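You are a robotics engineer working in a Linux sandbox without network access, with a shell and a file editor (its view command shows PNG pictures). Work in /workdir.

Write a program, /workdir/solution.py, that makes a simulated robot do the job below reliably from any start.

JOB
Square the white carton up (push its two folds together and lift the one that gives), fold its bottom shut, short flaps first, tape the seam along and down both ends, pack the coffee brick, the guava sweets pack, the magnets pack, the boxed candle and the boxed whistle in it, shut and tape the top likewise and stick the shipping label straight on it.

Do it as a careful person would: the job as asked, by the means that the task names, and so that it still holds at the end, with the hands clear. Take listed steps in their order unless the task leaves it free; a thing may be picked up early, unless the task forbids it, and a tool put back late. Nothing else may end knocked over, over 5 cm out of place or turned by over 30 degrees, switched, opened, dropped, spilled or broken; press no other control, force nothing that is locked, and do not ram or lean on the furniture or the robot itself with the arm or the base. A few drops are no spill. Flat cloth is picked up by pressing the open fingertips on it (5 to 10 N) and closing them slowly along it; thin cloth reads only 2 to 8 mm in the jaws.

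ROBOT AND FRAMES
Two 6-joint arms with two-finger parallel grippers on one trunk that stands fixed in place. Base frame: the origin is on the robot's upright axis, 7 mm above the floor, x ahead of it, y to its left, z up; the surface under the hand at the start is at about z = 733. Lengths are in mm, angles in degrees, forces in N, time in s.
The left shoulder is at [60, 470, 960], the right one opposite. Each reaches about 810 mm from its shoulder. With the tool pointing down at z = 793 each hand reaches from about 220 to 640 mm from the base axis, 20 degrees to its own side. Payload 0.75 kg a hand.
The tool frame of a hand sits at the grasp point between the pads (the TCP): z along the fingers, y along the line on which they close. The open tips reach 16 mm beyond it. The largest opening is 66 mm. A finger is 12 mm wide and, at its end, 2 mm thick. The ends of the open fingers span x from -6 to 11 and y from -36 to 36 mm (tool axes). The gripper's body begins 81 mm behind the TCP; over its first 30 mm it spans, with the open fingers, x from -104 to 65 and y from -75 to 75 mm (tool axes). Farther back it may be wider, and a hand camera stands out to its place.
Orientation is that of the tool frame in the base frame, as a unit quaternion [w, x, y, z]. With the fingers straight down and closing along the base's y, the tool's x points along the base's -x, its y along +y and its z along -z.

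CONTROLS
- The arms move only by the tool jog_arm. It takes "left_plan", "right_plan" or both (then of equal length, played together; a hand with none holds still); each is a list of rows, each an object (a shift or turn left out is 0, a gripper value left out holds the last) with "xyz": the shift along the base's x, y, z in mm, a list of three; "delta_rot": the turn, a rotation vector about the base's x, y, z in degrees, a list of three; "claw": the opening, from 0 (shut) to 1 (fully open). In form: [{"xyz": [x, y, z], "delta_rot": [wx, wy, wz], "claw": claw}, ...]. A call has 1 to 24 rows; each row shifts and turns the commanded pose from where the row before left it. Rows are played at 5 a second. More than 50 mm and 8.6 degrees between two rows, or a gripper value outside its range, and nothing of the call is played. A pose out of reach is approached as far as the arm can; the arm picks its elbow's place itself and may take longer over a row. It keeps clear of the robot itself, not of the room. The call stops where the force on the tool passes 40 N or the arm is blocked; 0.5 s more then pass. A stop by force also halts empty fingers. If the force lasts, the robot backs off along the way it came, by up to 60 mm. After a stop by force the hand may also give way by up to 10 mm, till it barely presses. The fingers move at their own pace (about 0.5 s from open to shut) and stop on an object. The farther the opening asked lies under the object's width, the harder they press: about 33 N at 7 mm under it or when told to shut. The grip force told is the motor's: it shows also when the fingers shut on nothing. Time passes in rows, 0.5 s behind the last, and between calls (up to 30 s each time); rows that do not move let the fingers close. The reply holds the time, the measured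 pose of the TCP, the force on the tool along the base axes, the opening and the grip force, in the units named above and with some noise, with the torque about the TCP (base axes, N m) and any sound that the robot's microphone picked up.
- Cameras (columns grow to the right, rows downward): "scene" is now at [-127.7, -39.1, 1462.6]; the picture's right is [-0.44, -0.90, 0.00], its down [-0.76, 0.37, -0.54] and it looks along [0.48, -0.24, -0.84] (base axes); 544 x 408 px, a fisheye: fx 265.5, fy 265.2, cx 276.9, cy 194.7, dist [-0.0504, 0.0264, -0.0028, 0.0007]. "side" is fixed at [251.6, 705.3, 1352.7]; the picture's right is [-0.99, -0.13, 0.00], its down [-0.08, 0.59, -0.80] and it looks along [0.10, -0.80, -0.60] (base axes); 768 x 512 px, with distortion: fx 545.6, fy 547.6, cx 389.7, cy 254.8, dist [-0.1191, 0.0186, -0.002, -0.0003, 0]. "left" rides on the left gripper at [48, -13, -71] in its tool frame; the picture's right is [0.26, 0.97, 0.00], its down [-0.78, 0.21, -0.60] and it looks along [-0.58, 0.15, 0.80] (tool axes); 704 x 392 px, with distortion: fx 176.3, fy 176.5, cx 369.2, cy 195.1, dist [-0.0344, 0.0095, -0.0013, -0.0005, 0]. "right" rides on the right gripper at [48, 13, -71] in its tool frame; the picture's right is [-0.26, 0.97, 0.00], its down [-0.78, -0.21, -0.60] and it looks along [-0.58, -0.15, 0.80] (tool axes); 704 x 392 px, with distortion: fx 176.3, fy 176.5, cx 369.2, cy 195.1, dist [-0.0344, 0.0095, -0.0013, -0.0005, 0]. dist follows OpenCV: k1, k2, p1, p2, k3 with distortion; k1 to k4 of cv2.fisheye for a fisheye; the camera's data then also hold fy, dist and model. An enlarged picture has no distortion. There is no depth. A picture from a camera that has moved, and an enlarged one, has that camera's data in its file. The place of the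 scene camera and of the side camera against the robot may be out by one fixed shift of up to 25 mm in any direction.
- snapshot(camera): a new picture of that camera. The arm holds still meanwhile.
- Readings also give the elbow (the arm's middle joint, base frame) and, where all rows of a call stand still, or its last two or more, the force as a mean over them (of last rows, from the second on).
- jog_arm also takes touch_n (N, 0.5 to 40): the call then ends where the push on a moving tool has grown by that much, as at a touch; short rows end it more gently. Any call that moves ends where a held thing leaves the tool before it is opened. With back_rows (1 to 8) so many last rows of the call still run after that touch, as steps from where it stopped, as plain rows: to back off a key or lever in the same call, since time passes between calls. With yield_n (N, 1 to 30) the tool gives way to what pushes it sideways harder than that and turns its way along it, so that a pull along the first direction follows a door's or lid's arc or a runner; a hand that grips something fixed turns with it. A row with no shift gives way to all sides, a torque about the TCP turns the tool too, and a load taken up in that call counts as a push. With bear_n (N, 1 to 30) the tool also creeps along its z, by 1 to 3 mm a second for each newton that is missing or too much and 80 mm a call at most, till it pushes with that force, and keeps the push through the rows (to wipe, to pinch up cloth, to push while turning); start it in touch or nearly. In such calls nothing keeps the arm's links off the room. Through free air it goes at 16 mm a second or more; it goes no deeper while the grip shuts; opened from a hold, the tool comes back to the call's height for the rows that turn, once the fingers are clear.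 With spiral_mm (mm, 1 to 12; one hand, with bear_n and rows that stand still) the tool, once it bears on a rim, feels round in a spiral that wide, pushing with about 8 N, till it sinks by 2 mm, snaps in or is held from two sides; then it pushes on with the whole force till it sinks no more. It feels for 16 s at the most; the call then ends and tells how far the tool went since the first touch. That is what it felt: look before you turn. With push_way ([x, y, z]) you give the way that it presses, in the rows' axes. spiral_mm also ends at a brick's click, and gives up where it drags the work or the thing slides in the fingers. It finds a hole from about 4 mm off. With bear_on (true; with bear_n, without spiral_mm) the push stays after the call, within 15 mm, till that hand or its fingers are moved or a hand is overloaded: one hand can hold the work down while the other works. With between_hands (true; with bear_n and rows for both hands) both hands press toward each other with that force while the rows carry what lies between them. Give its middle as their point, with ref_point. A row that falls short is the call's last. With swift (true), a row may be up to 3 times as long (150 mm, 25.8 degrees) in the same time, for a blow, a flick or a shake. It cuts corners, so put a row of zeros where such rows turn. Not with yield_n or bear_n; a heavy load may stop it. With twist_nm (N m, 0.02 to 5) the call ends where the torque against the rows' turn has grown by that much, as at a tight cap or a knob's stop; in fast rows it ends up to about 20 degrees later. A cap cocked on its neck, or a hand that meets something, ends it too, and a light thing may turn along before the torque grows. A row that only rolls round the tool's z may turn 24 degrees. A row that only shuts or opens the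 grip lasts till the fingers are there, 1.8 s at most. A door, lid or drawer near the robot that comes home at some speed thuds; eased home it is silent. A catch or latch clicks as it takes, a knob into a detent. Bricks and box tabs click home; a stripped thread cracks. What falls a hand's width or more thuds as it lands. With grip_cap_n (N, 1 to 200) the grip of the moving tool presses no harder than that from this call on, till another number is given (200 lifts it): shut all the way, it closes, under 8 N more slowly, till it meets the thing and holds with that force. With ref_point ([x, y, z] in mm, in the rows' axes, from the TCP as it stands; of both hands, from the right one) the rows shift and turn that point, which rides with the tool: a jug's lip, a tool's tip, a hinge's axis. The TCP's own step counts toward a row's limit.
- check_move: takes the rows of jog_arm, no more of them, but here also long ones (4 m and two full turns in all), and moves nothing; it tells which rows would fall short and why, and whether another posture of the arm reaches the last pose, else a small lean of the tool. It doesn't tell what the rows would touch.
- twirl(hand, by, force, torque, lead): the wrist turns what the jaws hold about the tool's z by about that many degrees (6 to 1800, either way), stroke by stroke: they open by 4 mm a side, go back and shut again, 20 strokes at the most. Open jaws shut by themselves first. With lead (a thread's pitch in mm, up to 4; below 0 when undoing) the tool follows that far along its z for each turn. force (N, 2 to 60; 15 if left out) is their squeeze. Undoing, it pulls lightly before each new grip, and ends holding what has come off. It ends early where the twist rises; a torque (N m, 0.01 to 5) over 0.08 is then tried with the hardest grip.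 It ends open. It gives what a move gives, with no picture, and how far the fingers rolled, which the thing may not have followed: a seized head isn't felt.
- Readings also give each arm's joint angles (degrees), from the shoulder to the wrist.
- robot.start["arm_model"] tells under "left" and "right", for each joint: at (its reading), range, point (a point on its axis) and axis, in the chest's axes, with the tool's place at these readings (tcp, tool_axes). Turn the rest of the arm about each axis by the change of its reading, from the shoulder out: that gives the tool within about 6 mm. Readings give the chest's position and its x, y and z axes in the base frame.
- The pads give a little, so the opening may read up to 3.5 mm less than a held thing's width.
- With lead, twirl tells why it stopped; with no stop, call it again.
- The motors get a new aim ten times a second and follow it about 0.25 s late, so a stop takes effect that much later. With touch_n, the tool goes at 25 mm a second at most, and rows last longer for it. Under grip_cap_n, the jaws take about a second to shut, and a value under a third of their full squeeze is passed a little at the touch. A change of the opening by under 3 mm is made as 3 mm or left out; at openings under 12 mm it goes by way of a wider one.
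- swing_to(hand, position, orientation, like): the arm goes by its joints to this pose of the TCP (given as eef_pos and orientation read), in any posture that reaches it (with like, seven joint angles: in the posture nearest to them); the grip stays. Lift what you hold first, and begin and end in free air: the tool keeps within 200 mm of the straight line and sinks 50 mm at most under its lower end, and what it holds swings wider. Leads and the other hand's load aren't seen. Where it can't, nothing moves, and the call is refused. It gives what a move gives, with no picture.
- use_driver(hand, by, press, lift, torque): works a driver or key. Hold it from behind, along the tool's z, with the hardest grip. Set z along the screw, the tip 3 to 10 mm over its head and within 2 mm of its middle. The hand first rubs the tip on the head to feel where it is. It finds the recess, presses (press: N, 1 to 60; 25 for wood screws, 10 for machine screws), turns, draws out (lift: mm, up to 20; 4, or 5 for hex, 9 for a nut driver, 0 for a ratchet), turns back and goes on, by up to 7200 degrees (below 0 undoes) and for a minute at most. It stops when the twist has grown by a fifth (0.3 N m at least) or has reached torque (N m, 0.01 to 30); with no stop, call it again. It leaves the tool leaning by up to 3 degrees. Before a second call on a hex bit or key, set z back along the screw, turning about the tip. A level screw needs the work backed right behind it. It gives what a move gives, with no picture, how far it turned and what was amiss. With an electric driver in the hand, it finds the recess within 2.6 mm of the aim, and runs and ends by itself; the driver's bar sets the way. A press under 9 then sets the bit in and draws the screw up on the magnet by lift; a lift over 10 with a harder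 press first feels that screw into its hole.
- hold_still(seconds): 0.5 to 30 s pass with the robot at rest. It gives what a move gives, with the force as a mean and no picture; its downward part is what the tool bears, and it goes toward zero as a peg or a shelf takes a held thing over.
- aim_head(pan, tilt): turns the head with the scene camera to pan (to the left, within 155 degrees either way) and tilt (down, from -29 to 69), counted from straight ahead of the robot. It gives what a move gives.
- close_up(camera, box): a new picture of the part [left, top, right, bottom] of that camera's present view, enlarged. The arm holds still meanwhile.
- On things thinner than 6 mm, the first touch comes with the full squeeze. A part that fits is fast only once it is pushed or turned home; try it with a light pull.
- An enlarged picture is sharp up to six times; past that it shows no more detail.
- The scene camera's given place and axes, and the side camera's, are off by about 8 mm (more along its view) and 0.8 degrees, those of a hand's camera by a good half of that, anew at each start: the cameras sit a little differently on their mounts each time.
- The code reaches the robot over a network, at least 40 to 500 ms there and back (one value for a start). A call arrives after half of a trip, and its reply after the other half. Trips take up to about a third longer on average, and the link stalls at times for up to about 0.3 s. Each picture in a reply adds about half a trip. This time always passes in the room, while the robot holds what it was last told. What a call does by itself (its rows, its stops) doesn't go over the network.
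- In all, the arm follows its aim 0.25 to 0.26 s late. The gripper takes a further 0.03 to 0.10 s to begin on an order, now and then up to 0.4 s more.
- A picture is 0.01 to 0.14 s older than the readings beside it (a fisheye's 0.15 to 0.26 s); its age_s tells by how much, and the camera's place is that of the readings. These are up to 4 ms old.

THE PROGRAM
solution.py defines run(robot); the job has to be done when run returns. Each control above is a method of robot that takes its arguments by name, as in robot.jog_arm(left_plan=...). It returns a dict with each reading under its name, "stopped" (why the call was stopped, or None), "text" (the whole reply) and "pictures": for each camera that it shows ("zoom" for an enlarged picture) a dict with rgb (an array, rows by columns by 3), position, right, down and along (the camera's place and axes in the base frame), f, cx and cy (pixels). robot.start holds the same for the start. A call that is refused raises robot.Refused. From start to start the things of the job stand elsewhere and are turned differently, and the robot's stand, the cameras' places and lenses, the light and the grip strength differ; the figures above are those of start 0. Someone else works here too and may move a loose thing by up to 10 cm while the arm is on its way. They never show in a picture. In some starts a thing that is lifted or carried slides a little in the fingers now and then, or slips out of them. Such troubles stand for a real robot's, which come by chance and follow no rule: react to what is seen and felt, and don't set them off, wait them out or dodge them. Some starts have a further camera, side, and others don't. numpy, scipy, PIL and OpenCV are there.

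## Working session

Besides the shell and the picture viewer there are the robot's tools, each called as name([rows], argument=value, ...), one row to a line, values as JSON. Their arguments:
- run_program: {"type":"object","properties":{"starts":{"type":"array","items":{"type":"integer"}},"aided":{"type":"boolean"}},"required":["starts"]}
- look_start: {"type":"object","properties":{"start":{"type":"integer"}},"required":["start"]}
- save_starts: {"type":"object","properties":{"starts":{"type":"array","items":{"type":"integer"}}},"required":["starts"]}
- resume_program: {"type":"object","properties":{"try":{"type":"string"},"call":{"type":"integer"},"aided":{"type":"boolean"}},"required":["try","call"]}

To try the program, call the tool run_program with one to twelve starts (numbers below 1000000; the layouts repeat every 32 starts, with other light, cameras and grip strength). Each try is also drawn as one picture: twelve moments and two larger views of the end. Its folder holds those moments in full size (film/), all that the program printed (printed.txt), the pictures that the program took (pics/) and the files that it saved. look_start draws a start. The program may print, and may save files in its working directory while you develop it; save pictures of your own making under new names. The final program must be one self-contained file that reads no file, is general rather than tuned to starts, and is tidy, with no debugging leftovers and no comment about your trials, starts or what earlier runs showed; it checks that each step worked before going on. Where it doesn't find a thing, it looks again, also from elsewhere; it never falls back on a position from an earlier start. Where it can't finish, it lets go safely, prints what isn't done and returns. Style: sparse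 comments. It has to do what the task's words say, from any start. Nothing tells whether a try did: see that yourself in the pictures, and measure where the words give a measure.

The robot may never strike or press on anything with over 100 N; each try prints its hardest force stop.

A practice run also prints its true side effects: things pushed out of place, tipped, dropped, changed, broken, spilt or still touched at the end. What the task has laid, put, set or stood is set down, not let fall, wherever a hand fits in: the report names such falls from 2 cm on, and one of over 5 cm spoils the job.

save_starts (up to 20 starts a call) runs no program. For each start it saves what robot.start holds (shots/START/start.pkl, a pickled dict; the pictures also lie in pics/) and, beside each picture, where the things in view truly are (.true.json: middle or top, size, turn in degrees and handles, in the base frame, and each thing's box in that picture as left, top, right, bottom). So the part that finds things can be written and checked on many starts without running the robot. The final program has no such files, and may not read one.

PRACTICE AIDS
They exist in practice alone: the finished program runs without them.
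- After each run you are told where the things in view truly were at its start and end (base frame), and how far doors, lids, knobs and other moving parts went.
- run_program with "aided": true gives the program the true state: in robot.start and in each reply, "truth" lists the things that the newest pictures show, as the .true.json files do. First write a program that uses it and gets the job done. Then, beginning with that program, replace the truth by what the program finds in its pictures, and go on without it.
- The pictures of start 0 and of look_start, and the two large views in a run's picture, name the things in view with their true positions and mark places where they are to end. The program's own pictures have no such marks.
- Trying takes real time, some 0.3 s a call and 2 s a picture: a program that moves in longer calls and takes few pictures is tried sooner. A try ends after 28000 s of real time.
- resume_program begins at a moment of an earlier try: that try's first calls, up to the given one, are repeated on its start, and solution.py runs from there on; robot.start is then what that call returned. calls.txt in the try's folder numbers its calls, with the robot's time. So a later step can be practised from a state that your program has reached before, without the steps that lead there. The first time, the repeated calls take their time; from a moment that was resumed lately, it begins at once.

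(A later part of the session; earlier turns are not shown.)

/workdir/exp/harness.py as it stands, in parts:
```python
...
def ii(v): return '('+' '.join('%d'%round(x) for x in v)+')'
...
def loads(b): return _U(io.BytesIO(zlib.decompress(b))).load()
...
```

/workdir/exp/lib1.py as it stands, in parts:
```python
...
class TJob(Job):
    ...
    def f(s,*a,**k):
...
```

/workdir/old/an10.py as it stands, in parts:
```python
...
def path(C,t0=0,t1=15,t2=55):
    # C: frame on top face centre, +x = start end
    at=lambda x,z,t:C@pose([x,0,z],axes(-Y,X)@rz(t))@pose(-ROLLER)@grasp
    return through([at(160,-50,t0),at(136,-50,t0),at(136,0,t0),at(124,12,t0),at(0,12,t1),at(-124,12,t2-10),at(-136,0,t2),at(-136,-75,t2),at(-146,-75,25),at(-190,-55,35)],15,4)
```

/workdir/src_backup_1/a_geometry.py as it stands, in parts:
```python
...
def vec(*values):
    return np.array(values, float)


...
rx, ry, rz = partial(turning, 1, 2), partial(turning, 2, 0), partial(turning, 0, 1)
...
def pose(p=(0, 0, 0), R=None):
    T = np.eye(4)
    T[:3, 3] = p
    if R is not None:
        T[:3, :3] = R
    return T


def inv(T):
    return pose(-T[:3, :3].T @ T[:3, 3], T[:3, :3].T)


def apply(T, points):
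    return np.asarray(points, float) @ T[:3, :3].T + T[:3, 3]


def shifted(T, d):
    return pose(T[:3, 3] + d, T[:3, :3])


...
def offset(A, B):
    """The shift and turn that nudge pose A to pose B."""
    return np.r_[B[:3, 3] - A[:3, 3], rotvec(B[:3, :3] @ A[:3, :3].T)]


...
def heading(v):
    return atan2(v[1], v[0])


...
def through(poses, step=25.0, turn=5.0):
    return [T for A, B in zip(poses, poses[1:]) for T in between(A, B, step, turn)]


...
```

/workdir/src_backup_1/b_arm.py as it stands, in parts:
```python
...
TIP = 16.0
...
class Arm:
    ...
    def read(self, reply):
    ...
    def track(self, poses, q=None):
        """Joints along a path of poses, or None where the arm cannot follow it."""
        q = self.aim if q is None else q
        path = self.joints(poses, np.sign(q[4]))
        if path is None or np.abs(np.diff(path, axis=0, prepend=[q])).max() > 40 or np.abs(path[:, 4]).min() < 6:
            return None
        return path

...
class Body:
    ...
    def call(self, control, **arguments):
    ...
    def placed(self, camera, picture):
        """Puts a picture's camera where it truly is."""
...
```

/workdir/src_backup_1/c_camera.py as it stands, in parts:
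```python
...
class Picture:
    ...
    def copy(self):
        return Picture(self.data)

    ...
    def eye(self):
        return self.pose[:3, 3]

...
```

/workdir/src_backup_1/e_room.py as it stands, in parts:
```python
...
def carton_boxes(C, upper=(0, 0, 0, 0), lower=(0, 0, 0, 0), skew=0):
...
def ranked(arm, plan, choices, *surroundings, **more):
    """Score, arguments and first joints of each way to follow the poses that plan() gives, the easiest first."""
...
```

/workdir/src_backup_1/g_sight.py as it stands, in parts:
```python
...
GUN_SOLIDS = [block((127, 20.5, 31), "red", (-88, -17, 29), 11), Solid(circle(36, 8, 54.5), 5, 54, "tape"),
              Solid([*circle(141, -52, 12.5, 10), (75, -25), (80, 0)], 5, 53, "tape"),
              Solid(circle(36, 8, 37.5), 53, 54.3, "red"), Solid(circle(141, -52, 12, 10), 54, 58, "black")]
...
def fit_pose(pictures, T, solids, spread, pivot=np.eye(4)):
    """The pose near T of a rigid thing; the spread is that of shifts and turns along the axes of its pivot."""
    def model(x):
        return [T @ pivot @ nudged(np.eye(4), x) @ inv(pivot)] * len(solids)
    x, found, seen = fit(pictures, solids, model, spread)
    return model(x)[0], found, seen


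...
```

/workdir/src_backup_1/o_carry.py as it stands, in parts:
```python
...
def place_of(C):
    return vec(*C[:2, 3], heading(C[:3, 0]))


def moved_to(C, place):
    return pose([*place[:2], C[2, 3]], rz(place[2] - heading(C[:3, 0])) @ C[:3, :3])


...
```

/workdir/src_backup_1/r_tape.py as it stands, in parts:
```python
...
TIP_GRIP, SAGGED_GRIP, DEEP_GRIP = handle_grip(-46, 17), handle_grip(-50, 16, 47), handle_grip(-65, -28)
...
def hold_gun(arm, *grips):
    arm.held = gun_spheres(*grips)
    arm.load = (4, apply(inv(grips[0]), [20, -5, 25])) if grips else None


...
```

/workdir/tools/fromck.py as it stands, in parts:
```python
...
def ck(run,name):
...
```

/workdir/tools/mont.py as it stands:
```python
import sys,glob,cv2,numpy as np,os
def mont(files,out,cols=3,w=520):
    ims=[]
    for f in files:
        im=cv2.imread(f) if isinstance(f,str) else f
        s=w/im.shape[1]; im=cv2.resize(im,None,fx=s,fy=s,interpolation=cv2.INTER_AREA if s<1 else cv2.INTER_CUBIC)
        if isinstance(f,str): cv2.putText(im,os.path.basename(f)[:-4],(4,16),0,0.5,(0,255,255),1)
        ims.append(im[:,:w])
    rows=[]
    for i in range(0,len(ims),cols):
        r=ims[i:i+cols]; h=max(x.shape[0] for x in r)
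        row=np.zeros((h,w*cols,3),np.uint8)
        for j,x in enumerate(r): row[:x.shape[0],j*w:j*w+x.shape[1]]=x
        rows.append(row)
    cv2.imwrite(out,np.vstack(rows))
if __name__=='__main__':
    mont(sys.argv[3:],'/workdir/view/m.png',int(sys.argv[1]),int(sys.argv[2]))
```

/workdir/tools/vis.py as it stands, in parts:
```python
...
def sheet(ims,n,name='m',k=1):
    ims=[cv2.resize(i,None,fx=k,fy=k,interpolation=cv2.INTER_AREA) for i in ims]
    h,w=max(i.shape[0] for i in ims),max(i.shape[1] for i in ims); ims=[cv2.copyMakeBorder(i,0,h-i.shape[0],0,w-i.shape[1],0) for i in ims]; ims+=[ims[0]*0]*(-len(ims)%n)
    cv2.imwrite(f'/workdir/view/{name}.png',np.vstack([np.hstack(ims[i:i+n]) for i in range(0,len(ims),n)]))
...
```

```bash
cd /workdir && cat exp/harness.py; cat tools/fromck.py; cat tools/load.py
```

```text
# ================= development harness
import pickle, io, base64, zlib, time, traceback, json
np.set_printoptions(precision=1,suppress=True,linewidth=220)
_LOG=[]; _PICS=[]; _TRACE=[]
def ii(v): return '('+' '.join('%d'%round(x) for x in v)+')'
def _fmt(a):
    if isinstance(a,(float,np.floating)): return '%.2f'%a
    return str(a)
def log(*a): _LOG.append('%d t%.0f '%(SPY.n,SPY.t)+' '.join(map(_fmt,a)))
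def gauged(t,G):
    t=dict(t)
    for k in('centre','pivot','handles'):
        if k in t: t[k]=apply(G,t[k]).round(1).tolist()
    if 'yaw' in t: t['yaw']=round(float(t['yaw']+heading(G[:3,0])),1)
    return t
def gauge(job):
    A=np.array([job.things[n][0][:3,3] for n in THINGS]+[job.label[:3,3],apply(job.gun,29*Z)]); B=np.array([SPY.T[n]['centre'] for n in [*THINGS,'shipping label','red tape gun']])
    a,b=A-A.mean(0),B-B.mean(0); M=rz(atan2(np.cross(b,a)[:,2].sum(),(a*b)[:,:2].sum())); G=pose(A.mean(0)-M@B.mean(0),M)
    SPY.T={k:gauged(t,G) for k,t in SPY.T.items()}; SPY.T['gauge']={'T':G}; log('gauge',G[:3,3],heading(M[:,0]),'worst',np.abs(apply(G,B)-A).max())
class Spy:
    def __init__(s,robot,n=0):
        s._r=robot; s.start=robot.start; s.Refused=robot.Refused; s.n=n; s.T={'right wall':{'now':2}}; s.fresh=set(); s.t=robot.start.get('time_s',0); s.note(robot.start)
    def note(s,r):
        if r.get('truth'): s.fresh={t['name'].replace('white carton ','') for t in r['truth']}
        for t in r.get('truth') or []: s.T[t['name'].replace('white carton ','')]=gauged(t,s.T.get('gauge',{}).get('T',np.eye(4)))
    def __getattr__(s,k):
        if k.startswith('__'): raise AttributeError(k)
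        def f(**kw):
            r=getattr(s._r,k)(**kw); s.n+=1; s.note(r); s.t=r.get('time_s',s.t); s.last=r
            _TRACE.append((s.n,k,{a:b for a,b in r.items() if a not in('pictures','text')},kw))
            if k not in('snapshot','close_up'):
                x=[l for l in r['text'].split('\n') if not l.startswith(('left_','right_','chest','head','time','left joints','right joints','stops so far'))]
                if x: log('TEXT',x)
            return r
        return f
class _P(pickle.Pickler):
    def persistent_id(s,o):
        if isinstance(o,Spy): return '@spy'
        if isinstance(o,(type,type(ii))) and globals().get(o.__name__) is o and o.__module__==__name__: return o.__name__
class _U(pickle.Unpickler):
    def persistent_load(s,n): return SPY if n=='@spy' else globals()[n]
def dumps(o):
    f=io.BytesIO(); _P(f).dump(o); return zlib.compress(f.getvalue(),3)
def loads(b): return _U(io.BytesIO(zlib.decompress(b))).load()
def checkpoint(name,state):
    SPY.hold_still(seconds=.5); slim(state[0]); state[1].overview=[]
    open('ck_%s_%d.pkl'%(name,SPY.n),'wb').write(dumps((state,SPY.T))); log('CHECKPOINT',name,'real %.0f'%(time.time()-_T0))
def keep(name,*o): open('kp_%04d_%s.pkl'%(SPY.n,name),'wb').write(dumps((o,{k:SPY.T[k] for k in SPY.fresh})))
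def shot(b,name,cam='side',at=None,size=300):
    if cam=='side':
        if at is None: rgb=SPY.snapshot(camera='side')['pictures']['side']['rgb']
        else:
            v=b.views['side']; uv=np.clip(v.project(box_corners([size*.6]*3)+at),0,[768,512])
            rgb=SPY.close_up(camera='side',box=[int(x) for x in np.r_[uv.min(0),uv.max(0)]])['pictures']['zoom']['rgb']
    else: rgb=(b.snapshot(cam) if at is None else b.close_up(cam,box_corners([size*.6]*3)+at)).rgb
    cv2.imwrite('v_%04d_%s.jpg'%(SPY.n,name),np.array(rgb,np.uint8)[...,::-1])
def angles():
    n=['right wall']+[a+' '+b+' flap' for b in('bottom','top') for a in('left','right','front','back')]
    v=['%d'%round(SPY.T[k]['now'])+('' if k in SPY.fresh else '?') if k in SPY.T else '-' for k in n]
    c=SPY.T.get('white carton',{})
    v[0]=next(('%.0f'%(SPY.T[k]['now'] if k!='back wall' else 180-SPY.T[k]['now']) for k in('right wall','left wall','back wall') if k in SPY.fresh),v[0])
    return 'W%s B[%s] T[%s] at %s y%s t%s%s'%(v[0],' '.join(v[1:5]),' '.join(v[5:]),c.get('centre'),c.get('yaw'),c.get('tilt'),'' if 'white carton' in SPY.fresh else '?')
def run(robot):
    global SPY,_T0
    _T0=time.time(); SPY=Spy(robot,RESUME[1] if RESUME else 0); state=None
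    if RESUME:
        state,T=loads(base64.b64decode(RESUME[0])); SPY.T={**T,**SPY.T}
    try: main(SPY,state)
    except Exception as e: log('GAVE UP',repr(e)[:150],where(e)); print(repr(e)[:80])
    log('END real %.0f'%(time.time()-_T0))
    open('log.txt','w').write('\n'.join(_LOG)+'\n'); pickle.dump(_TRACE,open('trace.pkl','wb'))
def where(e): return '>'.join(x.name+':'+str(x.lineno) for x in traceback.extract_tb(e.__traceback__)[1:] if x.name not in('check','play','<genexpr>','f','seek'))
def err(a): return offset(a.target,a.pose)
def slim(b):
    for v in b.views.values(): v.rgb=np.zeros_like(v.rgb); v.data=dict(v.data,rgb=v.rgb)
def tframe():
    """carton frame from truth: x=left, y=back, z=top"""
    T={k:SPY.T[k] for k in (SPY.fresh if sum('wall' in k or 'flap' in k for k in SPY.fresh)>3 else SPY.T)}; A,B=[],[]
    w=next((T[k]['now'] if k!='back wall' else 180-T[k]['now'] for k in('right wall','left wall','back wall') if k in T),SPY.T['right wall']['now'])
    mid={'left':vec(122,0,0),'right':vec(-122,0,0),'back':vec(-85*cos(w),1.7+85*sin(w),0),'front':vec(85*cos(w),-1.7-85*sin(w),0)}
    for n,m in mid.items():
        k=n+' wall' if n!='front' else 'white carton'; h=46.6 if n in('left','right') else 50.6
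        if 'centre' in T.get(k,()): A.append(m); B.append(T[k]['centre'])
        for e,s in(('top',1),('bottom',-1)):
            if f'{n} {e} flap' in T: A.append(m+s*h*Z); B.append(T[f'{n} {e} flap']['pivot'])
    A,B=np.array(A),np.array(B); Rm=Rotation.align_vectors(B-B.mean(0),A-A.mean(0))[0].as_matrix()
    return pose(B.mean(0)-Rm@A.mean(0),Rm)
def report(b,t):
    C=tframe(); log(t,angles().split(' at')[0],ii(C[:3,3]),'h%.0f z%s'%(heading(C[:3,0]),ii(np.degrees(np.arcsin(C[2,:3])))),'e',ii(err(b.left)[:3]),ii(err(b.right)[:3]),'F',ii(b.left.force),ii(b.right.force))
def kframe():
    C=tframe(); h=heading(C[:3,0]); return pose(C[:3,3],rz(135+wrap(h-135,180)))
def worst(arm,joints,B,w):
    if not B: return ''
    g=np.stack([gaps(*arm_spheres(arm,joints,w),[x]) for x in B],1); i=np.unravel_index(g.argmin(),g.shape)
    return 'gap %.0f at %d/%d box%s sph%d'%(g.min(),i[0],len(joints),ii(B[i[1]][1]),i[2]) if g.min()<10 else ''
def last_trouble():
    import sys; e=sys.exc_info()[1]; return (e if isinstance(e,Failed) else 'BUG '+repr(e)),where(e)
# exec; job=ck('101_start87','room') gives a job on the fake robot
exec(open('/workdir/tools/dryall.py').read().split("def one")[0])
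def ck(run,name):
    global SPY
    SPY=Fake(); SPY.T={}; _LOG.clear(); st=loads(open(sorted(glob.glob(f'/workdir/runs/{run}/ck_{name}_*'))[0],'rb').read())
    while len(st)!=3 or not hasattr(st[1],'things'): st=next(s for s in st if isinstance(s,tuple))
    real=st[1]; job=mk(int(run.split('start')[1])%32)
    vars(job).update({k:v for k,v in vars(real).items() if k!='body'})
    for a,r in zip(job.body.arms,real.body.arms): a.error=r.error
    job.body.call('x'); return job
import glob,pickle,sys,json,time,re
sys.path.insert(0,'/workdir/tools')
from truth import *
from mont import mont
for _f in sorted(glob.glob('/workdir/src/*.py')): exec(compile(open(_f).read(),_f,'exec'))
np.set_printoptions(precision=2,suppress=True,linewidth=200)
exec(open('/workdir/exp/harness.py').read()); exec(open('/workdir/exp/lib1.py').read()); SPY=None
np.set_printoptions(precision=2,suppress=True,linewidth=200)
def kept(pat): return [loads(open(f,'rb').read()) for f in sorted(glob.glob('/workdir/runs/'+pat))]
def ortho(p,F,xr,yr,z,res=4,grid=10):
    xs=np.arange(xr[0],xr[1],1/res); ys=np.arange(yr[1],yr[0],-1/res)
    P=np.stack([*np.meshgrid(xs,ys),np.full((len(ys),len(xs)),z)],-1)
    im=p.sample(apply(F,P))[...,::-1].copy(); ov=im.copy()
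    for x in range(xr[0],xr[1],grid):
        cv2.line(ov,(int((x-xr[0])*res),0),(int((x-xr[0])*res),9999),(255,255,0),1)
        if x%(2*grid)==0:
            for i in(im,ov): cv2.putText(i,str(x),(int((x-xr[0])*res),12),0,.4,(255,255,255))
    for y in range(yr[0],yr[1],grid):
        cv2.line(ov,(0,int((yr[1]-y)*res)),(9999,int((yr[1]-y)*res)),(255,255,0),1)
        if y%(2*grid)==0:
            for i in(im,ov): cv2.putText(i,str(y),(0,int((yr[1]-y)*res)),0,.4,(255,255,255))
    return cv2.addWeighted(im,.7,ov,.3,0)
def arms():
    st=start(0); A=Arm('left',st),Arm('right',st)
    for a in A: a.aim=PARKED
    return A
def draw(sph,boxes,at=(380,0,900),k=.75,size=(520,440),views=((0,90),(0,0),(90,0)),text=''):
    out=[]
    for az,el in views:
        R=rz(az)@ry(el); right,up,dep=-R[:,1],R[:,2],R[:,0]
        im=np.full((size[1],size[0],3),255,np.uint8)
        px=lambda P:np.int32(np.c_[(P-at)@right*k+size[0]/2,-(P-at)@up*k+size[1]/2])
        for (c,r),col in zip(sph,((200,120,60),(60,60,200))):
            c=c.reshape(-1,3); r=np.resize(r,len(c)); g=gaps(c,r,boxes)
            for p,rr,gg in zip(px(c),r,g): cv2.circle(im,tuple(map(int,p)),max(1,int(rr*k)),col if gg>-1 else (255,0,255),1 if gg>-1 else 2)
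        for T,s in boxes:
            P=px(apply(T,box_corners(s)))
            for i in range(8):
                for b_ in(1,2,4):
                    if not i&b_: cv2.line(im,tuple(map(int,P[i])),tuple(map(int,P[i|b_])),(0,0,0))
        cv2.putText(im,text,(3,14),0,.5,(0,100,0)); im[-1]=0; im[:,-1]=0; out.append(im)
    return np.hstack(out)
def replay(run,ck):
    global SPY
    class S: T={}; fresh=set(); n=0; t=0
    SPY=S(); st,SPY.T=loads(open(glob.glob(f'/workdir/runs/{ck}')[0],'rb').read()); b=st[0]
    for n,k,r,kw in pickle.load(open(glob.glob(f'/workdir/runs/{run}*/trace.pkl')[0],'rb')):
        Spy.note(SPY,r); SPY.n=n; SPY.t=r.get('time_s',0)
        if 'left_eef_pos' in r:
            for a in b.arms: a.read(r)
            yield n,k,b,kw
```

```bash
cd /workdir && cat > /tmp/a.py <<'E'
exec(open('/workdir/tools/fromck.py').read())
job=ck('124_start186','tape1')
right=job.body.right
print(place_of(job.carton), job.gun_home[:3,3], heading(job.gun_home[:3,0]), right.error, job.places)
for place in (place_of(job.carton),vec(326,-177,102)):
    job.carton=moved_to(job.carton,place)
    hold_gun(right,DEEP_GRIP); right.aim=vec(60,20,100,100,-60,0)
    grip = job.gun_home @ DEEP_GRIP; grip=shifted(grip, (job.table + TIP + 4 - grip[2, 3]) * Z)
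    edge = apply(job.platform[0], job.platform[1] / 2); ahead = max(0, edge[0] + 135 - grip[0, 3])
    def way(lean, aside):
        stations = (1.7, ahead, 200), (1.2, ahead, 60), (1, ahead, 0), (1, 0, 0), (1.2, 0, 60)
        return [shifted(grip @ pose(R=rx(lean * k)), vec(x, aside, z)) for k, x, z in stations]
    for s,c,q in ranked(right,way,[(12,-12,18,-18),(0,-12,-24)],carton_boxes(job.carton,job.upper,job.lower),50):
        high,low,clear,down,over=way(*c)
        t=right.track(through([high,low,shifted(clear,20*Z)],9,5),q)
        print('%.1f'%s,c,ii(q),None if t is None else (ii(t.min(0)),ii(t.max(0))), ii(apply(high@inv(DEEP_GRIP),29*Z)))
E
python3 /tmp/a.py; cat src/a_geometry.py | sed -n 60,140p
```

```text
[ 320.72 -175.06  104.97] [ 486.55 -347.36  736.25] 40.843870019703694 [-1.05 -0.28  0.01  3.39  0.37  0.24] {'squaring': (366, 0, 78), 'work': (315, -160, 105.14285714285714), 'packing': (335, 15.0, 97)}
14.3 (-18, -12) (22 3 113 146 -59 -2) ('(16 4 113 146 -58 -2)', '(22 25 119 149 -33 3)') (471 -342 991)
14.3 (-18, -24) (20 2 113 146 -58 -4) ('(14 3 114 146 -57 -3)', '(20 25 120 149 -32 1)') (471 -354 991)
14.2 (-12, -12) (17 4 108 159 -62 -14) ('(13 4 109 159 -60 -14)', '(17 25 116 161 -35 -11)') (476 -347 998)
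14.2 (-12, -24) (15 3 109 159 -61 -16) ('(11 4 110 159 -59 -16)', '(15 25 117 161 -34 -13)') (476 -359 998)
11.0 (-12, 0) (19 4 107 158 -62 -13) ('(15 5 108 159 -61 -12)', '(19 26 116 161 -35 -10)') (476 -335 998)
8.3 (18, 0) (-1 22 85 -158 -94 -45) ('(-1 22 87 -164 -93 -49)', '(3 33 102 -158 -58 -45)') (505 -368 1008)
8.0 (18, -12) (-3 22 85 -159 -95 -46) ('(-3 22 86 -164 -93 -50)', '(1 33 102 -159 -58 -46)') (505 -380 1008)
7.7 (18, -24) (-4 22 85 -159 -96 -47) ('(-4 22 86 -164 -94 -51)', '(-1 33 102 -159 -58 -48)') (505 -392 1008)
6.4 (-18, 0) (24 4 111 146 -60 -1) ('(18 4 112 146 -59 0)', '(24 25 118 149 -34 4)') (471 -330 991)
5.6 (12, 0) (2 17 90 -164 -87 -42) None (499 -361 1010)
14.3 (-18, -24) (20 2 113 146 -58 -4) ('(14 3 114 146 -57 -3)', '(20 25 120 149 -32 1)') (471 -354 991)
14.2 (-12, -24) (15 3 109 159 -61 -16) ('(11 4 110 159 -59 -16)', '(15 25 117 161 -34 -13)') (476 -359 998)
13.6 (-12, -12) (17 4 108 159 -62 -14) ('(13 4 109 159 -60 -14)', '(17 25 116 161 -35 -11)') (476 -347 998)
8.8 (-18, -12) (22 3 113 146 -59 -2) ('(16 4 113 146 -58 -2)', '(22 25 119 149 -33 3)') (471 -342 991)
8.3 (18, 0) (-1 22 85 -158 -94 -45) ('(-1 22 87 -164 -93 -49)', '(3 33 102 -158 -58 -45)') (505 -368 1008)
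8.0 (18, -12) (-3 22 85 -159 -95 -46) ('(-3 22 86 -164 -93 -50)', '(1 33 102 -159 -58 -46)') (505 -380 1008)
7.7 (18, -24) (-4 22 85 -159 -96 -47) ('(-4 22 86 -164 -94 -51)', '(-1 33 102 -159 -58 -48)') (505 -392 1008)
6.6 (-12, 0) (19 4 107 158 -62 -13) ('(15 5 108 159 -61 -12)', '(19 26 116 161 -35 -10)') (476 -335 998)
5.6 (12, 0) (2 17 90 -164 -87 -42) None (499 -361 1010)
2.3 (-18, 0) (24 4 111 146 -60 -1) ('(18 4 112 146 -59 0)', '(24 25 118 149 -34 4)') (471 -330 991)
    R = np.zeros(np.shape(a) + (3, 3))
    R[..., i, i] = R[..., j, j] = cos(a)
    R[..., j, i] = sin(a)
    R[..., i, j] = -R[..., j, i]
    R[..., 3 - i - j, 3 - i - j] = 1
    return R


rx, ry, rz = partial(turning, 1, 2), partial(turning, 2, 0), partial(turning, 0, 1)


def rot(w):
    return cv2.Rodrigues(np.radians(np.asarray(w, float)))[0]


def rotvec(R):
    return np.degrees(cv2.Rodrigues(np.ascontiguousarray(R))[0][:, 0])


def pose(p=(0, 0, 0), R=None):
    T = np.eye(4)
    T[:3, 3] = p
    if R is not None:
        T[:3, :3] = R
    return T


def inv(T):
    return pose(-T[:3, :3].T @ T[:3, 3], T[:3, :3].T)


def apply(T, points):
    return np.asarray(points, float) @ T[:3, :3].T + T[:3, 3]


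def shifted(T, d):
    return pose(T[:3, 3] + d, T[:3, :3])


def nudged(T, x):
    return pose(T[:3, 3] + x[:3], rot(x[3:6]) @ T[:3, :3])


def offset(A, B):
    """The shift and turn that nudge pose A to pose B."""
    return np.r_[B[:3, 3] - A[:3, 3], rotvec(B[:3, :3] @ A[:3, :3].T)]


def axes(z, y):
    z = unit(z)
    x = unit(np.cross(y, z))
    return np.stack([x, np.cross(z, x), z], 1)


def heading(v):
    return atan2(v[1], v[0])


def between(A, B, step=25.0, turn=5.0):
    d = offset(A, B)
    n = int(max(norm(d[:3]) / step, norm(d[3:]) / turn)) + 1
    return [nudged(A, d * (i + 1) / n) for i in range(n)]


def through(poses, step=25.0, turn=5.0):
    return [T for A, B in zip(poses, poses[1:]) for T in between(A, B, step, turn)]


def box_corners(size):
    return np.array(list(itertools.product((-0.5, 0.5), repeat=3))) * size
```

```bash
cd /workdir && awk '$2>1150' runs/123_start187/calls.txt | awk '{k=$4; sub("jog_arm","j",k); sub("close_up","c",k); sub("snapshot","s",k); if(k=="hold_still") printf "\n[%s %ss] ", $1,$2; else printf "%s", k}'; echo; ls runs/123_start187/film; cat runs/123_start187/pics/500_zoom.json | head -c 600; ls runs/123_start187/pics | wc -l; cat runs/123_start187/printed.txt
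```

```text
jjcjjjjjjcjjjjswing_tojcjjjjjjjswing_tojcjjjjjjcsccjccjjjjjjjjjjjjjjjc
[641 1270.9s] jjcjcccccccccssccccccccccccjjjjjjjjc
[678 1307.9s] jjcjcccccccccssccccccccccccjjjjjjjjjc
[716 1345.8s] jjcjcccccccccssccccccccccccjjjjjjjjjc
[754 1384.4s] jjcjcccccccccssccccccccccccjjjjjjjc
[790 1420.0s] jjcjcccccccccssccccccccccccjjjjjjjjjc
[828 1458.3s] jjcjcccccccccssccccccccccccjjjjjjjjc
[865 1495.5s] jjcjcccccccccssccccccccccccjjjjjjjc
[901 1531.5s] jjcjcccccccccssccccccccccccjjjjjjjjjc
[939 1569.8s] jjcjcccccccccssccccccccccccjjjjjjjjjc
[977 1608.4s] jjcjcccccccccssccccccccccccjjjjjjjjjc
[1015 1646.6s] jjcjcccccccccssccccccccccccjjjjjjjjjc
[1053 1684.9s] jjcjcccccccccssccccccccccccjjjjjjjc
[1089 1733.6s] jjjswing_toj
00_0s.png
01_56s.png
02_102s.png
03_167s.png
04_274s.png
05_431s.png
06_593s.png
07_819s.png
08_1016s.png
09_1255s.png
10_1468s.png
11_1747s.png
1032
Not done: tape its top, stick the label on, put the tape gun back (the tape gun is not to be seen).cat: runs/123_start187/pics/500_zoom.json: No such file or directory
```

```bash
cd /workdir && cat src/s_pack.py src/l_places.py
```

```text
# ---------------------------------------------------------------- packing

SLOTS = {"coffee brick": (57, -37, 0), "guava sweets pack": (-55, -37, 0), "boxed candle": (55, 40, 0),
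         "boxed whistle": (-40, 40, 0), "magnets pack": (55, -37, 36)}
GENTLE_GRIP = 12


def thing_grip(size, turn, pitch, along=0, askew=0, lean=0):
    """The tool in a thing's frame. Fingers that come askew or leaning turn the thing as they close."""
    height = TIP * cos(pitch) + 8 * abs(sin(pitch)) + max(size[2] - 20, 7, 33 * abs(sin(lean)) + 2)
    return pose([along * size[0], 0, height - size[2] / 2], rz(turn + askew) @ rx(lean) @ ry(pitch) @ DOWN)


def hold_thing(arm, grip, size):
    centres = [(x * (size[0] - size[1]) / 2, 0, 0) for x in (-1, 0, 1)]
    arm.held = np.c_[apply(inv(grip), centres), [norm(size[1:]) / 2] * 3]


def slot_pose(name, size, turn, lean):
    """A thing in the carton's frame, tipped toward the middle on its inner edge so that the hand fits in."""
    row = np.sign(SLOTS[name][1])
    edge = SLOTS[name] + vec(0, -row * size[1] / 2, 1.5 * BOARD - HALF_HEIGHT + 1)
    return pose(edge, rx(row * lean)) @ pose(size * [0, row, 1] / 2, rz(turn))


def ways_to_grip(job, arm, place, size, boxes, *choices):
    """With some reach to spare, and without the grips that have just missed."""
    def way(*hold):
        T = place @ thing_grip(size, *hold)
        return from_above(T, 70) + [shifted(T, 5 * unit((T[:3, 3] - arm.shoulder) * [1, 1, 0]))]

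    return [w for w in ranked(arm, way, choices, boxes, OPENING, touching=job.furniture()[:1]) if (arm, w[1]) not in job.missed]


def ways_to_lift(job, thing, arms, boxes):
    """Lists of (arm, grip, joints over the thing), from plain grips to those for a thing at the end of the reach."""
    place, size = thing
    turns = range(0, 360, 90 if size[0] < OPENING - 5 else 180)

    def fits(arm, hold):
        q = arm.postures(place @ thing_grip(size, *hold))[0]
        return not any(hold[3:]) or gaps(*arm_spheres(arm, q, OPENING), [(place, size)]).min() > -2

    def cost(score, hold):
        return np.abs(hold[1:]) @ [1 / 15, 15, 1 / 6, 1 / 4] - min(score, 8)

    for choices in (((0, 180), range(-60, 61, 15), (0, -0.2, 0.2), [0], [0]),
                    (turns, range(-60, 61, 15), (0, -0.2, 0.2), (0, -12, 12, -24, 24), (0, -6, 6, -11, 11))):
        ways = []
        for arm in arms:
            found = ways_to_grip(job, arm, place, size, boxes, *choices)
            found = sorted((w for w in found if w[0] > -3 and fits(arm, w[1])), key=lambda w: cost(*w[:2]))
            ways += [(arm, hold, q) for _, hold, q in found[:4]]
        yield ways


def ways_into_carton(job, name, C):
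    """For each arm and pitch of the grip with which a thing goes into its slot: the score and how it lies there."""
    size, boxes = job.things[name][1], carton_boxes(C)
    walls = [job.platform] + boxes[::3] + boxes[1::3]
    ways = {}
    for arm, pitch in itertools.product(job.body.arms, range(-30, 31, 10)):
        def way(*lie):
            return from_above(C @ slot_pose(name, size, *lie) @ thing_grip(size, 0, pitch), 200 - SLOTS[name][2])
        found = ranked(arm, way, [(0, 180), (16, 19)], walls, size[1] + 8)
        if found and found[0][0] > -9:
            ways[arm, pitch] = found[0]
    return ways


def packing_plan(job, name, place, ways, boxes):
    """Score, arm, grip, joints over the thing and lie in the slot, for a thing that lies at this place."""
    plans = [(min(score - 6, fit) + 0.2 * fit, arm, grip, q, ((lie[0] + grip[0]) % 360, lie[1]))
             for (arm, pitch), (fit, lie, there) in ways.items()
             for score, grip, q in ways_to_grip(job, arm, place, job.things[name][1], boxes, (0, 180), [pitch])
             if score > 0 and q[4] * there[4] > 0]
    return max(plans, key=lambda plan: plan[0], default=None)


def pick(job, name, arm, hold, q):
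    body = job.body
    job.park(body.other(arm))
    job.fly((arm, q, OPENING))
    place, size = job.see_thing(name, arm)
    grip = thing_grip(size, *hold)
    job.missed.append((arm, hold))
    body.line(arm, shifted(place @ grip, size[2] * Z), step=15)
    body.settle(arm)
    if norm(offset(place, job.see_thing(name, arm)[0])) > 8:
        raise Failed(f"the {name} has moved")
    body.approach(arm, job.things[name][0] @ grip, step=6)
    body.settle(arm, within=6, tries=2)
    body.grip(arm, 0, grip_cap_n=GENTLE_GRIP)
    log("picked", name, arm.width, err(arm))
    if not -9 < arm.width - size[0 if hold[0] % 180 else 1] < 4 + 10 * any(hold[3:]):
        raise Failed(f"the {name} is not in the fingers")
    job.carried, job.missed = (name, arm, grip), []
    grip = thing_grip(size, *hold[:3])
    hold_thing(arm, grip, size)
    body.line(arm, shifted(arm.target, 70 * Z), step=15)
    return grip


def put(job, name, arm, grip, place, height):
    body, size = job.body, job.things[name][1]
    job.fly((arm, from_above(place @ grip, height), None), without=[name])
    body.settle(arm, within=2.5)
    with suppress(Failed):
        seen = job.see_held(name, arm, grip)
        unturned = pose(R=grip[:3, :3] @ seen[:3, :3].T) @ seen
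        grip = next((T for T in (seen, unturned) if arm.track(through([arm.target, *from_above(place @ T, height)])) is not None), grip)
    body.line(arm, *from_above(shifted(place @ grip, 25 * Z), height - 25), step=15)
    body.approach(arm, place @ grip, step=5, learn=False)
    body.grip(arm, arm.width + 9)
    arm.held, job.carried = Arm.held, None
    job.things[name] = place, size
    body.line(arm, shifted(place @ grip, height * Z), step=15)
    trace_thing(job, name, place, arm)


def free_spots(job, name, xs, ys, z, keep_free):
    """Poses for a thing outside these boxes, with room for fingers beside it and beside the others; the handiest first."""
    size = job.things[name][1]
    solid = job.room("carton", name)[2:]
    keep_free = keep_free + [(T, s + [0, 44, 0]) for other, (T, s) in job.things.items() if other != name]
    grid = list(itertools.product(np.linspace(-0.5, 0.5, 5), np.linspace(-0.5, 0.5, 5), [0]))
    poses = np.array([pose([x, y, z + size[2] / 2], rz(turn)) for x, y, turn in itertools.product(xs, ys, range(-90, 90, 15))])

    def spread(extent):
        return (extent * grid) @ poses[:, :3, :3].swapaxes(1, 2) + poses[:, None, :3, 3]

    foot, fingers = spread(size + 12), spread(vec(40, size[1] + 50, 0))
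    room = np.min([gaps(foot, 0, solid + keep_free), gaps(fingers, 0, solid), job.inland(foot) - 6], (0, 2))
    outward = poses[:, :3, 3] - job.body.left.shoulder
    scores = np.minimum(room, 12) - np.abs(wrap(heading(poses[:, :3, 0].T) - heading(outward.T), 180)) / 30 - norm(outward[:, :2] - [270, -50], axis=1) / 25
    return [poses[k] for k in np.argsort(-scores) if room[k] > 0]


def drag_thing(job, name):
    """Slides a thing that the fingers cannot get around to where they can: they press on it, or push it, also round a bend."""
    place, size = job.things[name]
    boxes = job.room(name)[1:]

    def moved(by, bend, part=1):
        return nudged(place, np.r_[rz(bend * part / 2) @ by, 0, 0, bend] * part)

    def pressing(by, _, turn, pitch, lean):
        start = fingertip(apply(place, size * Z / 2), rz(heading(by)) @ rx(lean) @ ry(pitch) @ rz(turn) @ DOWN)
        return from_above(start, 50) + from_above(shifted(start, by), 50)[::-1]

    def raking(by, bend, turn, pitch, lean):
        behind = apply(place, (size / 2 - 12) * Z) - unit(by) * (np.abs(unit(by) @ place[:3, :3]) @ size / 2 + 10)
        poses = []
        for part in np.linspace(0, 1, 4):
            z = rz(heading(by)) @ rx(lean) @ ry(pitch * (1 - part / 2)) @ -Z
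            tips = apply(moved(by, bend, part) @ inv(place), behind) - (part == 0) * unit(by) * (8 + pitch / 3.5)
            poses.append(fingertip(tips, axes(z, np.cross(rz(bend * part) @ by, z)) @ rz(turn)))
        return [shifted(poses[0], 50 * Z), *poses, shifted(poses[-1], 50 * Z)]

    def plans():
        slants = (0, 12, 24, 33, 42, 50), range(-48, 49, 12)
        for way, apart, bends, tilts in (pressing, 30, [0], ((0, -10, 10), (0, -5, 5))), (raking, 90, [0], slants), (raking, 90, (-35, 35, -70, 70), slants):
            shifts = [rz(heading(place[:3, 1]) + head) @ X * length for length in (50, 80, 110) for head in range(0, 360, apart)]
            shifts.sort(key=lambda by: norm(place[:2, 3] + by[:2] - [380, place[1, 3]]) + norm(by) / 2)
            for by, bend, arm in itertools.product(shifts, bends, job.body.arms):
                if abs(bend) < norm(by) and min(distance_between((moved(by, bend, part), size), boxes) for part in (0.5, 1)) > 5:
                    ways = [w for w in ranked(arm, partial(way, by, bend), [(0, 180), *tilts], boxes, 30) if w[0] > -3]
                    if ways and next(ways_to_lift(job, (moved(by, bend), size), job.body.arms, boxes)):
                        _, choice, q = max(ways, key=lambda w: min(w[0], 9) - norm(w[1][1:]) / 10)
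                        log("plan drag", name[:9], arm.name, ii(place[:2, 3]), way.__name__, ii(by), bend, choice)
                        yield arm, q, way(by, bend, *choice), way is pressing, moved(by, bend)

    for arm, q, poses, presses, goal in plans():
        job.park(job.body.other(arm))
        job.fly((arm, q, 30))
        job.body.settle(arm)
        if norm(offset(place, job.see_thing(name, arm)[0])) > 8:
            return True
        if presses:
            press_and_slide(job.body, {arm: poses}, 6)
        else:
            job.body.line(arm, *poses[1:], step=6, learn=False)
        job.things[name], job.missed = (goal, size), []
        job.see_thing(name, arm, anywhere=True)
        return True
    return False


def move_aside(job, name, C, ways, keep_free):
    """Sets a thing down outside these boxes: where it can be packed from, or else where the left hand gets it."""
    place, size = job.things[name]
    boxes = job.room(name)[1:]
    if not any(ways_to_lift(job, (place, size), job.body.arms, boxes)):
        return drag_thing(job, name)

    def nearer(T):
        return np.diff(norm([T[:3, 3], place[:3, 3]] - job.body.left.shoulder, axis=1)) > 40

    later = job.room("carton", name)[1:] + carton_boxes(C)
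    carton = [(T, s + 20) for T, s in carton_boxes(job.carton, job.upper, job.lower, job.skew)]
    on_table = free_spots(job, name, range(250, 620, 15), range(-200, 560, 15), job.table, keep_free + carton)
    ready = (T for T in on_table[::len(on_table) // 150 + 1] if packing_plan(job, name, T, ways, later))
    handy = [T for T in on_table[:60:5] if nearer(T) or distance_between((place, size), keep_free + carton) < 0]
    between_hands = partial(free_spots, job, name, range(250, 400, 30), range(-75, 91, 30))
    relays = between_hands(job.table, carton)
    if job.skew > 75:
        relays += [T for T in between_hands(job.table + 12, []) if job.over_carton(T, 45)]
    spots = [*itertools.islice(ready, 12), *handy, *filter(nearer, relays[::len(relays) // 25 + 1])]
    goals = [T @ pose(R=rz(turn)) for T in spots if norm((T - place)[:3, 3]) > 20 for turn in (0, 180)]
    for lifts in ways_to_lift(job, (place, size), job.body.arms, boxes):
        for T, (arm, hold, q) in itertools.product(goals, lifts):
            if any(score > 0 and q[4] * there[4] > 0 for score, _, there in ways_to_grip(job, arm, T, size, boxes, *[[c] for c in hold[:3]])):
                log("plan aside", name[:9], arm.name, hold, ii(place[:2, 3]), ii(T[:2, 3]))
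                put(job, name, arm, pick(job, name, arm, hold, q), T, 70)
                job.see_thing(name, arm, anywhere=True)
                return True
    return False


def make_room(job):
    """Moves the things that lie in the way of the work, or that could not be got at later."""
    C, W = [carton_pose(x, y, job.table + UPRIGHT, head) for x, y, head in (job.places["packing"], job.places["work"])]
    area = squaring_area(job, job.places["squaring"])
    area += [patch(job, job.places["work"], 300, 230), patch(job, job.places["packing"], 310, 290, (0, -10))]
    ways = {name: ways_into_carton(job, name, C) for name in SLOTS}

    def misplaced(name):
        thing, others = job.things[name], job.room("carton", name)[1:]
        return distance_between(thing, area) < 0 or not (
            any(ways_to_lift(job, thing, [job.body.left], others + carton_boxes(C)))
            or any(packing_plan(job, name, thing[0], ways_into_carton(job, name, T), others + carton_boxes(T)) for T in (C, W)))

    for _ in range(12):
        names = sorted(SLOTS, key=lambda name: norm(job.things[name][0][:3, 3] - job.carton[:3, 3]))
        if not any(misplaced(name) and move_aside(job, name, C, ways[name], area) for name in names):
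            break
    log("plan left", [n for n in SLOTS if misplaced(n)])


def left_to_pack(job):
    for name, (place, size) in list(job.things.items()):
        if np.all(np.abs(apply(inv(job.carton) @ place, box_corners(size - 20))) < [HALF_LENGTH, HALF_WIDTH, HALF_HEIGHT]):
            job.packed[name] = job.things.pop(name)
    return list(job.things)


def pack_one(job):
    """Packs the next thing that a hand can take to its slot, or else moves one to where it can."""
    names = [name for name in SLOTS if name in job.things and (not SLOTS[name][2] or "coffee brick" in job.packed)]
    ways = {name: ways_into_carton(job, name, job.carton) for name in names}
    for name in names:
        place, size = job.things[name]
        plan = packing_plan(job, name, place, ways[name], job.room(name)[1:])
        if plan:
            score, arm, hold, q, lie = plan
            log("plan", name[:9], arm.name[0], hold, round(score))
            grip = pick(job, name, arm, hold, q)
            put(job, name, arm, grip, job.see_carton() @ slot_pose(name, size, *lie), 200 - SLOTS[name][2])
            if not job.shows_colour(name, arm):
                raise Failed(f"the {name} is not in the carton")
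            return True
    return any(move_aside(job, name, job.carton, ways[name], []) for name in names)
# ---------------------------------------------------------------- where the work is done

TAPING_SHIFT = vec(6, -20, 0)


def patch(job, place, length, depth, middle=(0, 0)):
    """A box on the table, around or beside the carton's place (x, y, heading)."""
    return carton_pose(*place[:2], job.table + 15, place[2]) @ pose([*middle, 0]), vec(length, depth, 400)


def distance_between(box, boxes):
    T, size = box
    grid = [np.linspace(-s / 2, s / 2, int(s / 12) + 2) for s in size[:2]]
    return gaps(apply(T, list(itertools.product(*grid, [0]))), 0, boxes).min()


def squaring_area(job, place):
    """What the flat carton sweeps on its way to a place, and the room for the fingers at its folds."""
    return ([patch(job, at, 420, 274) for at in np.linspace(place_of(job.carton), place, 4)[1:-1]]
            + [patch(job, place, 440, 294), patch(job, place, 540, 80, (-10, 0))])


def taping_area(job, place):
    return [patch(job, place, 250, 180), patch(job, place, 110, 80, (-175, 0))]


def choose_places(job):
    """The arms serve the carton only near these places; of them the ones with most room are taken."""
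    fixtures = job.fixtures()

    def footing(place, length, depth):
        T, size = patch(job, place, length, depth)
        return min(job.inland(apply(T, box_corners(size))).min(), 0)

    def for_squaring(place):
        area = squaring_area(job, place)
        room = min(distance_between(box, area) for box in fixtures)
        moves = sum(distance_between(box, area) < 0 for box in job.things.values())
        return min(room, 8) + 2 * min(room, 0) + footing(place, 480, 40) - 3 * moves - distance_from(job.carton, place) / 25

    def for_work(place):
        room = min(distance_between(box, taping_area(job, place)) for box in fixtures)
        return min(room, 30) + min(room, 12) + footing(place, 220, 150) - abs(place[0] - 365) / 8 - abs(place[1] + 140) / 5

    def for_packing(place):
        room = min(distance_between(box, [patch(job, place, 250, 180)]) for box in fixtures)
        return min(room, 60) + footing(place, 240, 200) - abs(place[0] - 335) / 5

    grid = itertools.product
    job.places = {
        "squaring": max([(least + more, y, head) for (least, head), more, y in
                         grid([(378, 74), (366, 78), (384, 82), (404, 86)], (0, 15, 30, 50), range(-160, 21, 20))], key=for_squaring),
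        "work": max([(x, y, 108 + (y + 140) / 7) for x, y in grid(range(315, 396, 10), range(-170, -104, 10))], key=for_work),
        "packing": max([(x, 15 + (x - 335) * 0.6, 97) for x in range(315, 396, 10)], key=for_packing)}
```

```bash
cd /workdir && cat > tools/pm.py <<'E'
# pm.py run call... : picture files of these calls
import sys,glob,os,re
def picmap(run):
    calls=[int(l.split()[0]) for l in open(f'/workdir/runs/{run}/calls.txt') if l.split()[-1] in('close_up','snapshot')]
    fs=sorted((f for f in glob.glob(f'/workdir/runs/{run}/pics/*.png') if int(os.path.basename(f).split('_')[0])),key=lambda f:int(os.path.basename(f).split('_')[0]))
    return dict(zip(calls[::-1],fs[::-1]))
if __name__=='__main__':
    m=picmap(sys.argv[1]); print(*[m[int(c)] for c in sys.argv[2:]])
E
python3 tools/pm.py 123_start187 640 677 715 753; python3 tools/mont.py 4 380 $(python3 tools/pm.py 123_start187 640 677 715 753) runs/123_start187/film/09_1255s.png runs/123_start187/film/10_1468s.png; grep see_held_gun runs/124_start187/log.txt | cut -c1-160; cat $(python3 tools/pm.py 123_start187 640 | sed s/png/json/)
```

```text
/workdir/runs/123_start187/pics/696_zoom.png /workdir/runs/123_start187/pics/733_zoom.png /workdir/runs/123_start187/pics/772_zoom.png /workdir/runs/123_start187/pics/810_zoom.png
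287 t558 see_held_gun 63/71 roller err (-3 0 7) slid (3 7 -5 -2 -4 -1) 21.70
295 t570 see_held_gun 62/72 roller err (-2 1 8) slid (-1 10 0 0 -1 -2) 21.70
322 t621 see_held_gun 89/102 roller err (-6 1 3) slid (-5 3 -3 0 2 0) 11.80
328 t637 see_held_gun 75/100 roller err (0 -2 2) slid (-1 -3 0 -1 0 -1) 11.80
609 t1233 see_held_gun 65/71 roller err (-1 -1 6) slid (5 6 1 1 -1 -1) 21.90
617 t1245 see_held_gun 66/71 roller err (-1 0 6) slid (2 7 2 0 0 -1) 21.70
642 t1292 see_held_gun 94/107 roller err (-1 0 1) slid (-2 1 -1 0 1 0) 12.00
648 t1308 see_held_gun 70/92 roller err (2 -4 0) slid (-2 -3 1 1 1 0) 12.00
{"position": [-114.5, 0.1, 1466.5], "right": [0.0007, -1.0, 0.0], "down": [-0.8193, -0.0006, -0.5734], "along": [0.5734, 0.0004, -0.8193], "f": 767.8, "cx": 429.9, "cy": 470.0, "age_s": 0.23}
```

View /workdir/view/m.png

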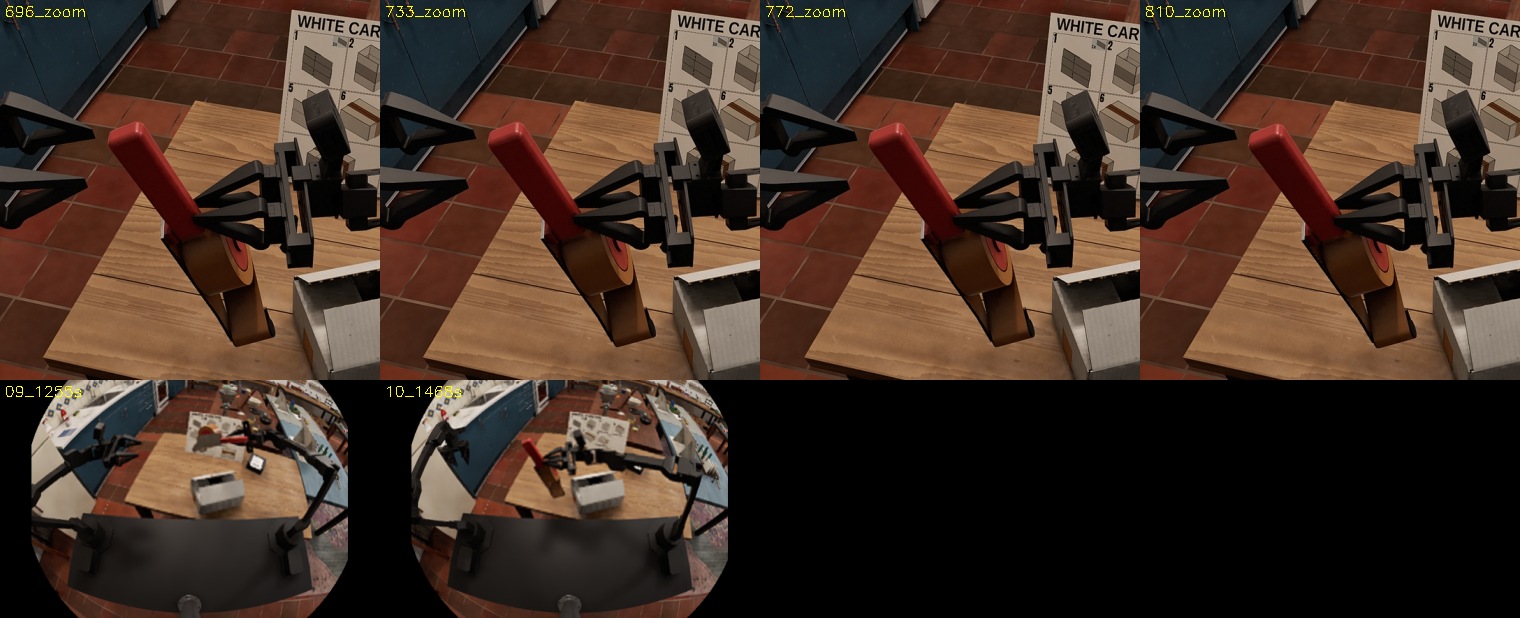

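```bash
cd /workdir && sed -n 1,50p src/c_camera.py; grep -n "def overlay\|_OV" exp/lib1.py | cut -c1-220; cat > /tmp/a.py <<'E'
exec(open('/workdir/tools/vis.py').read())
from pm import picmap
class S: n=t=0
SPY=S(); (before,looks),SPY.T=loads(open(glob.glob('/workdir/runs/124_start187/kp_0609*')[0],'rb').read()); SPY.fresh=set(SPY.T); job,m,a,k=loads(before)
c,p=looks[0]; f=picmap('123_start187')[640]; d=json.load(open(f[:-3]+'json')); print({k:v for k,v in p.data.items() if k!='rgb'})
d['rgb']=cv2.imread(f)[...,::-1].copy(); P=job.body.placed('scene',Picture(d)); P.balanced=np.float32(P.rgb*job.body.balance['scene']); P.spheres=p.spheres; P.boxes=p.boxes
arm=job.body.right; grip=TIP_GRIP; pivot=grip@pose([3.5,0,6.6]); T=arm.pose@inv(grip); print(place_of(job.carton),ii(T[:3,3]))
for sag in (-40,-20,0,20,40):
  for roll in (-20,0,20):
    F,fo,se=fit_pose([P],T@pivot@pose(R=ry(-sag)@rx(roll))@inv(pivot),GUN_SOLIDS,(6,6,6,3,6,4),pivot); print(sag,roll,'%d/%d'%(fo,se),ii(offset(np.eye(4),inv(T@pivot)@F@pivot)))
sheet([p.rgb[...,::-1],P.rgb[...,::-1]],2)
E
python3 /tmp/a.py
```

```text
# ---------------------------------------------------------------- pictures


class Picture:
    def __init__(self, data):
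        self.data = data
        self.rgb = np.ascontiguousarray(data["rgb"], np.uint8)
        self.focal = vec(data["f"], data.get("fy", data["f"]))
        self.centre = vec(data["cx"], data["cy"])
        self.dist = data.get("dist")
        R = np.stack([data["right"], data["down"], data["along"]], 1)
        self.pose = self.read_pose = pose(data["position"], rot(rotvec(R)))
        self.read_q = None
        self.balanced = self.spheres = None
        self.boxes = []

    def copy(self):
        return Picture(self.data)

    @property
    def eye(self):
        return self.pose[:3, 3]

    def project(self, points, T=None):
        c = apply(inv(self.pose if T is None else T), points)
        depth = np.maximum(c[..., 2], 1e-3)
        x, y, k = c[..., 0] / depth, c[..., 1] / depth, self.dist
        r2 = x * x + y * y
        if k is not None and self.data.get("model") == "fisheye":
            r = np.sqrt(r2) + 1e-12
            t = np.arctan(r)
            scale = t * np.polyval([k[3], k[2], k[1], k[0], 1], t * t) / r
            x, y = x * scale, y * scale
        elif k is not None:
            r2 = np.minimum(r2, 9)
            scale = np.polyval([k[4], k[1], k[0], 1], r2)
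            skew = 2 * (k[2] * np.clip(y, -3, 3) + k[3] * np.clip(x, -3, 3))
            x, y = x * (scale + skew) + k[3] * r2, y * (scale + skew) + k[2] * r2
        return np.stack([x, y], -1) * self.focal + self.centre

    def on_level(self, uv, z, T=None):
        """Where the rays through pixels of an enlarged picture meet a level plane."""
        T = self.pose if T is None else T
        xy = (np.asarray(uv, float) - self.centre) / self.focal
        rays = np.concatenate([xy, np.ones_like(xy[..., :1])], -1) @ T[:3, :3].T
        return T[:3, 3] + rays * ((z - T[2, 3]) / rays[..., 2:])

    def hidden(self, points):
        """Which points lie behind the robot or another thing."""
        rays = points.reshape(-1, 3) - self.eye
17:def overlay(p,sets,k=1,text=''):
26:_FITS={}; _fit=fit; _sure=sure; _LOOKS=[]; _RATIO=[]; _OV=[]
32:        P,S,T=_FITS[f,n]; _OV.extend(overlay(p,[(S,T)],text=_RATIO[-1]) for p in P)
53:        slim(s.body); before=dumps((s,m,a,k)); _LOOKS.clear(); _RATIO.clear(); _OV.clear(); r=None
61:            for i,im in enumerate(_OV): cv2.imwrite('o_%04d_%d.jpg'%(SPY.n,i),im)
{'position': array([-114.5,    0. , 1466.5]), 'right': array([ 0., -1.,  0.]), 'down': array([-0.82,  0.  , -0.57]), 'along': array([ 0.57,  0.  , -0.82]), 'f': 761.3, 'cx': 435.1, 'cy': 467.1, 'age_s': 0.221}
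[ 366.29 -138.32  107.93] (310 117 1041)
-40 -20 21/85 (-8 -6 -3 -19 40 4)
-40 0 34/103 (-1 2 8 4 32 1)
-40 20 33/104 (-2 0 7 21 32 -4)
-20 -20 0/71 (-1 -5 -2 -13 5 3)
-20 0 88/114 (4 2 29 -1 18 -1)
-20 20 0/111 (-2 1 2 18 12 -4)
0 -20 0/70 (-1 -3 -2 -13 5 2)
0 0 0/71 (-3 -2 -1 -6 7 1)
0 20 0/94 (-8 -5 -1 19 -4 -7)
20 -20 0/106 (-4 0 -6 -20 -14 2)
20 0 0/71 (0 -1 0 0 -8 1)
20 20 0/102 (-7 -2 -3 21 -5 6)
40 -20 0/102 (3 2 -8 -20 -42 -7)
40 0 31/106 (2 1 -6 1 -53 -2)
40 20 0/109 (5 0 0 21 -51 6)
```

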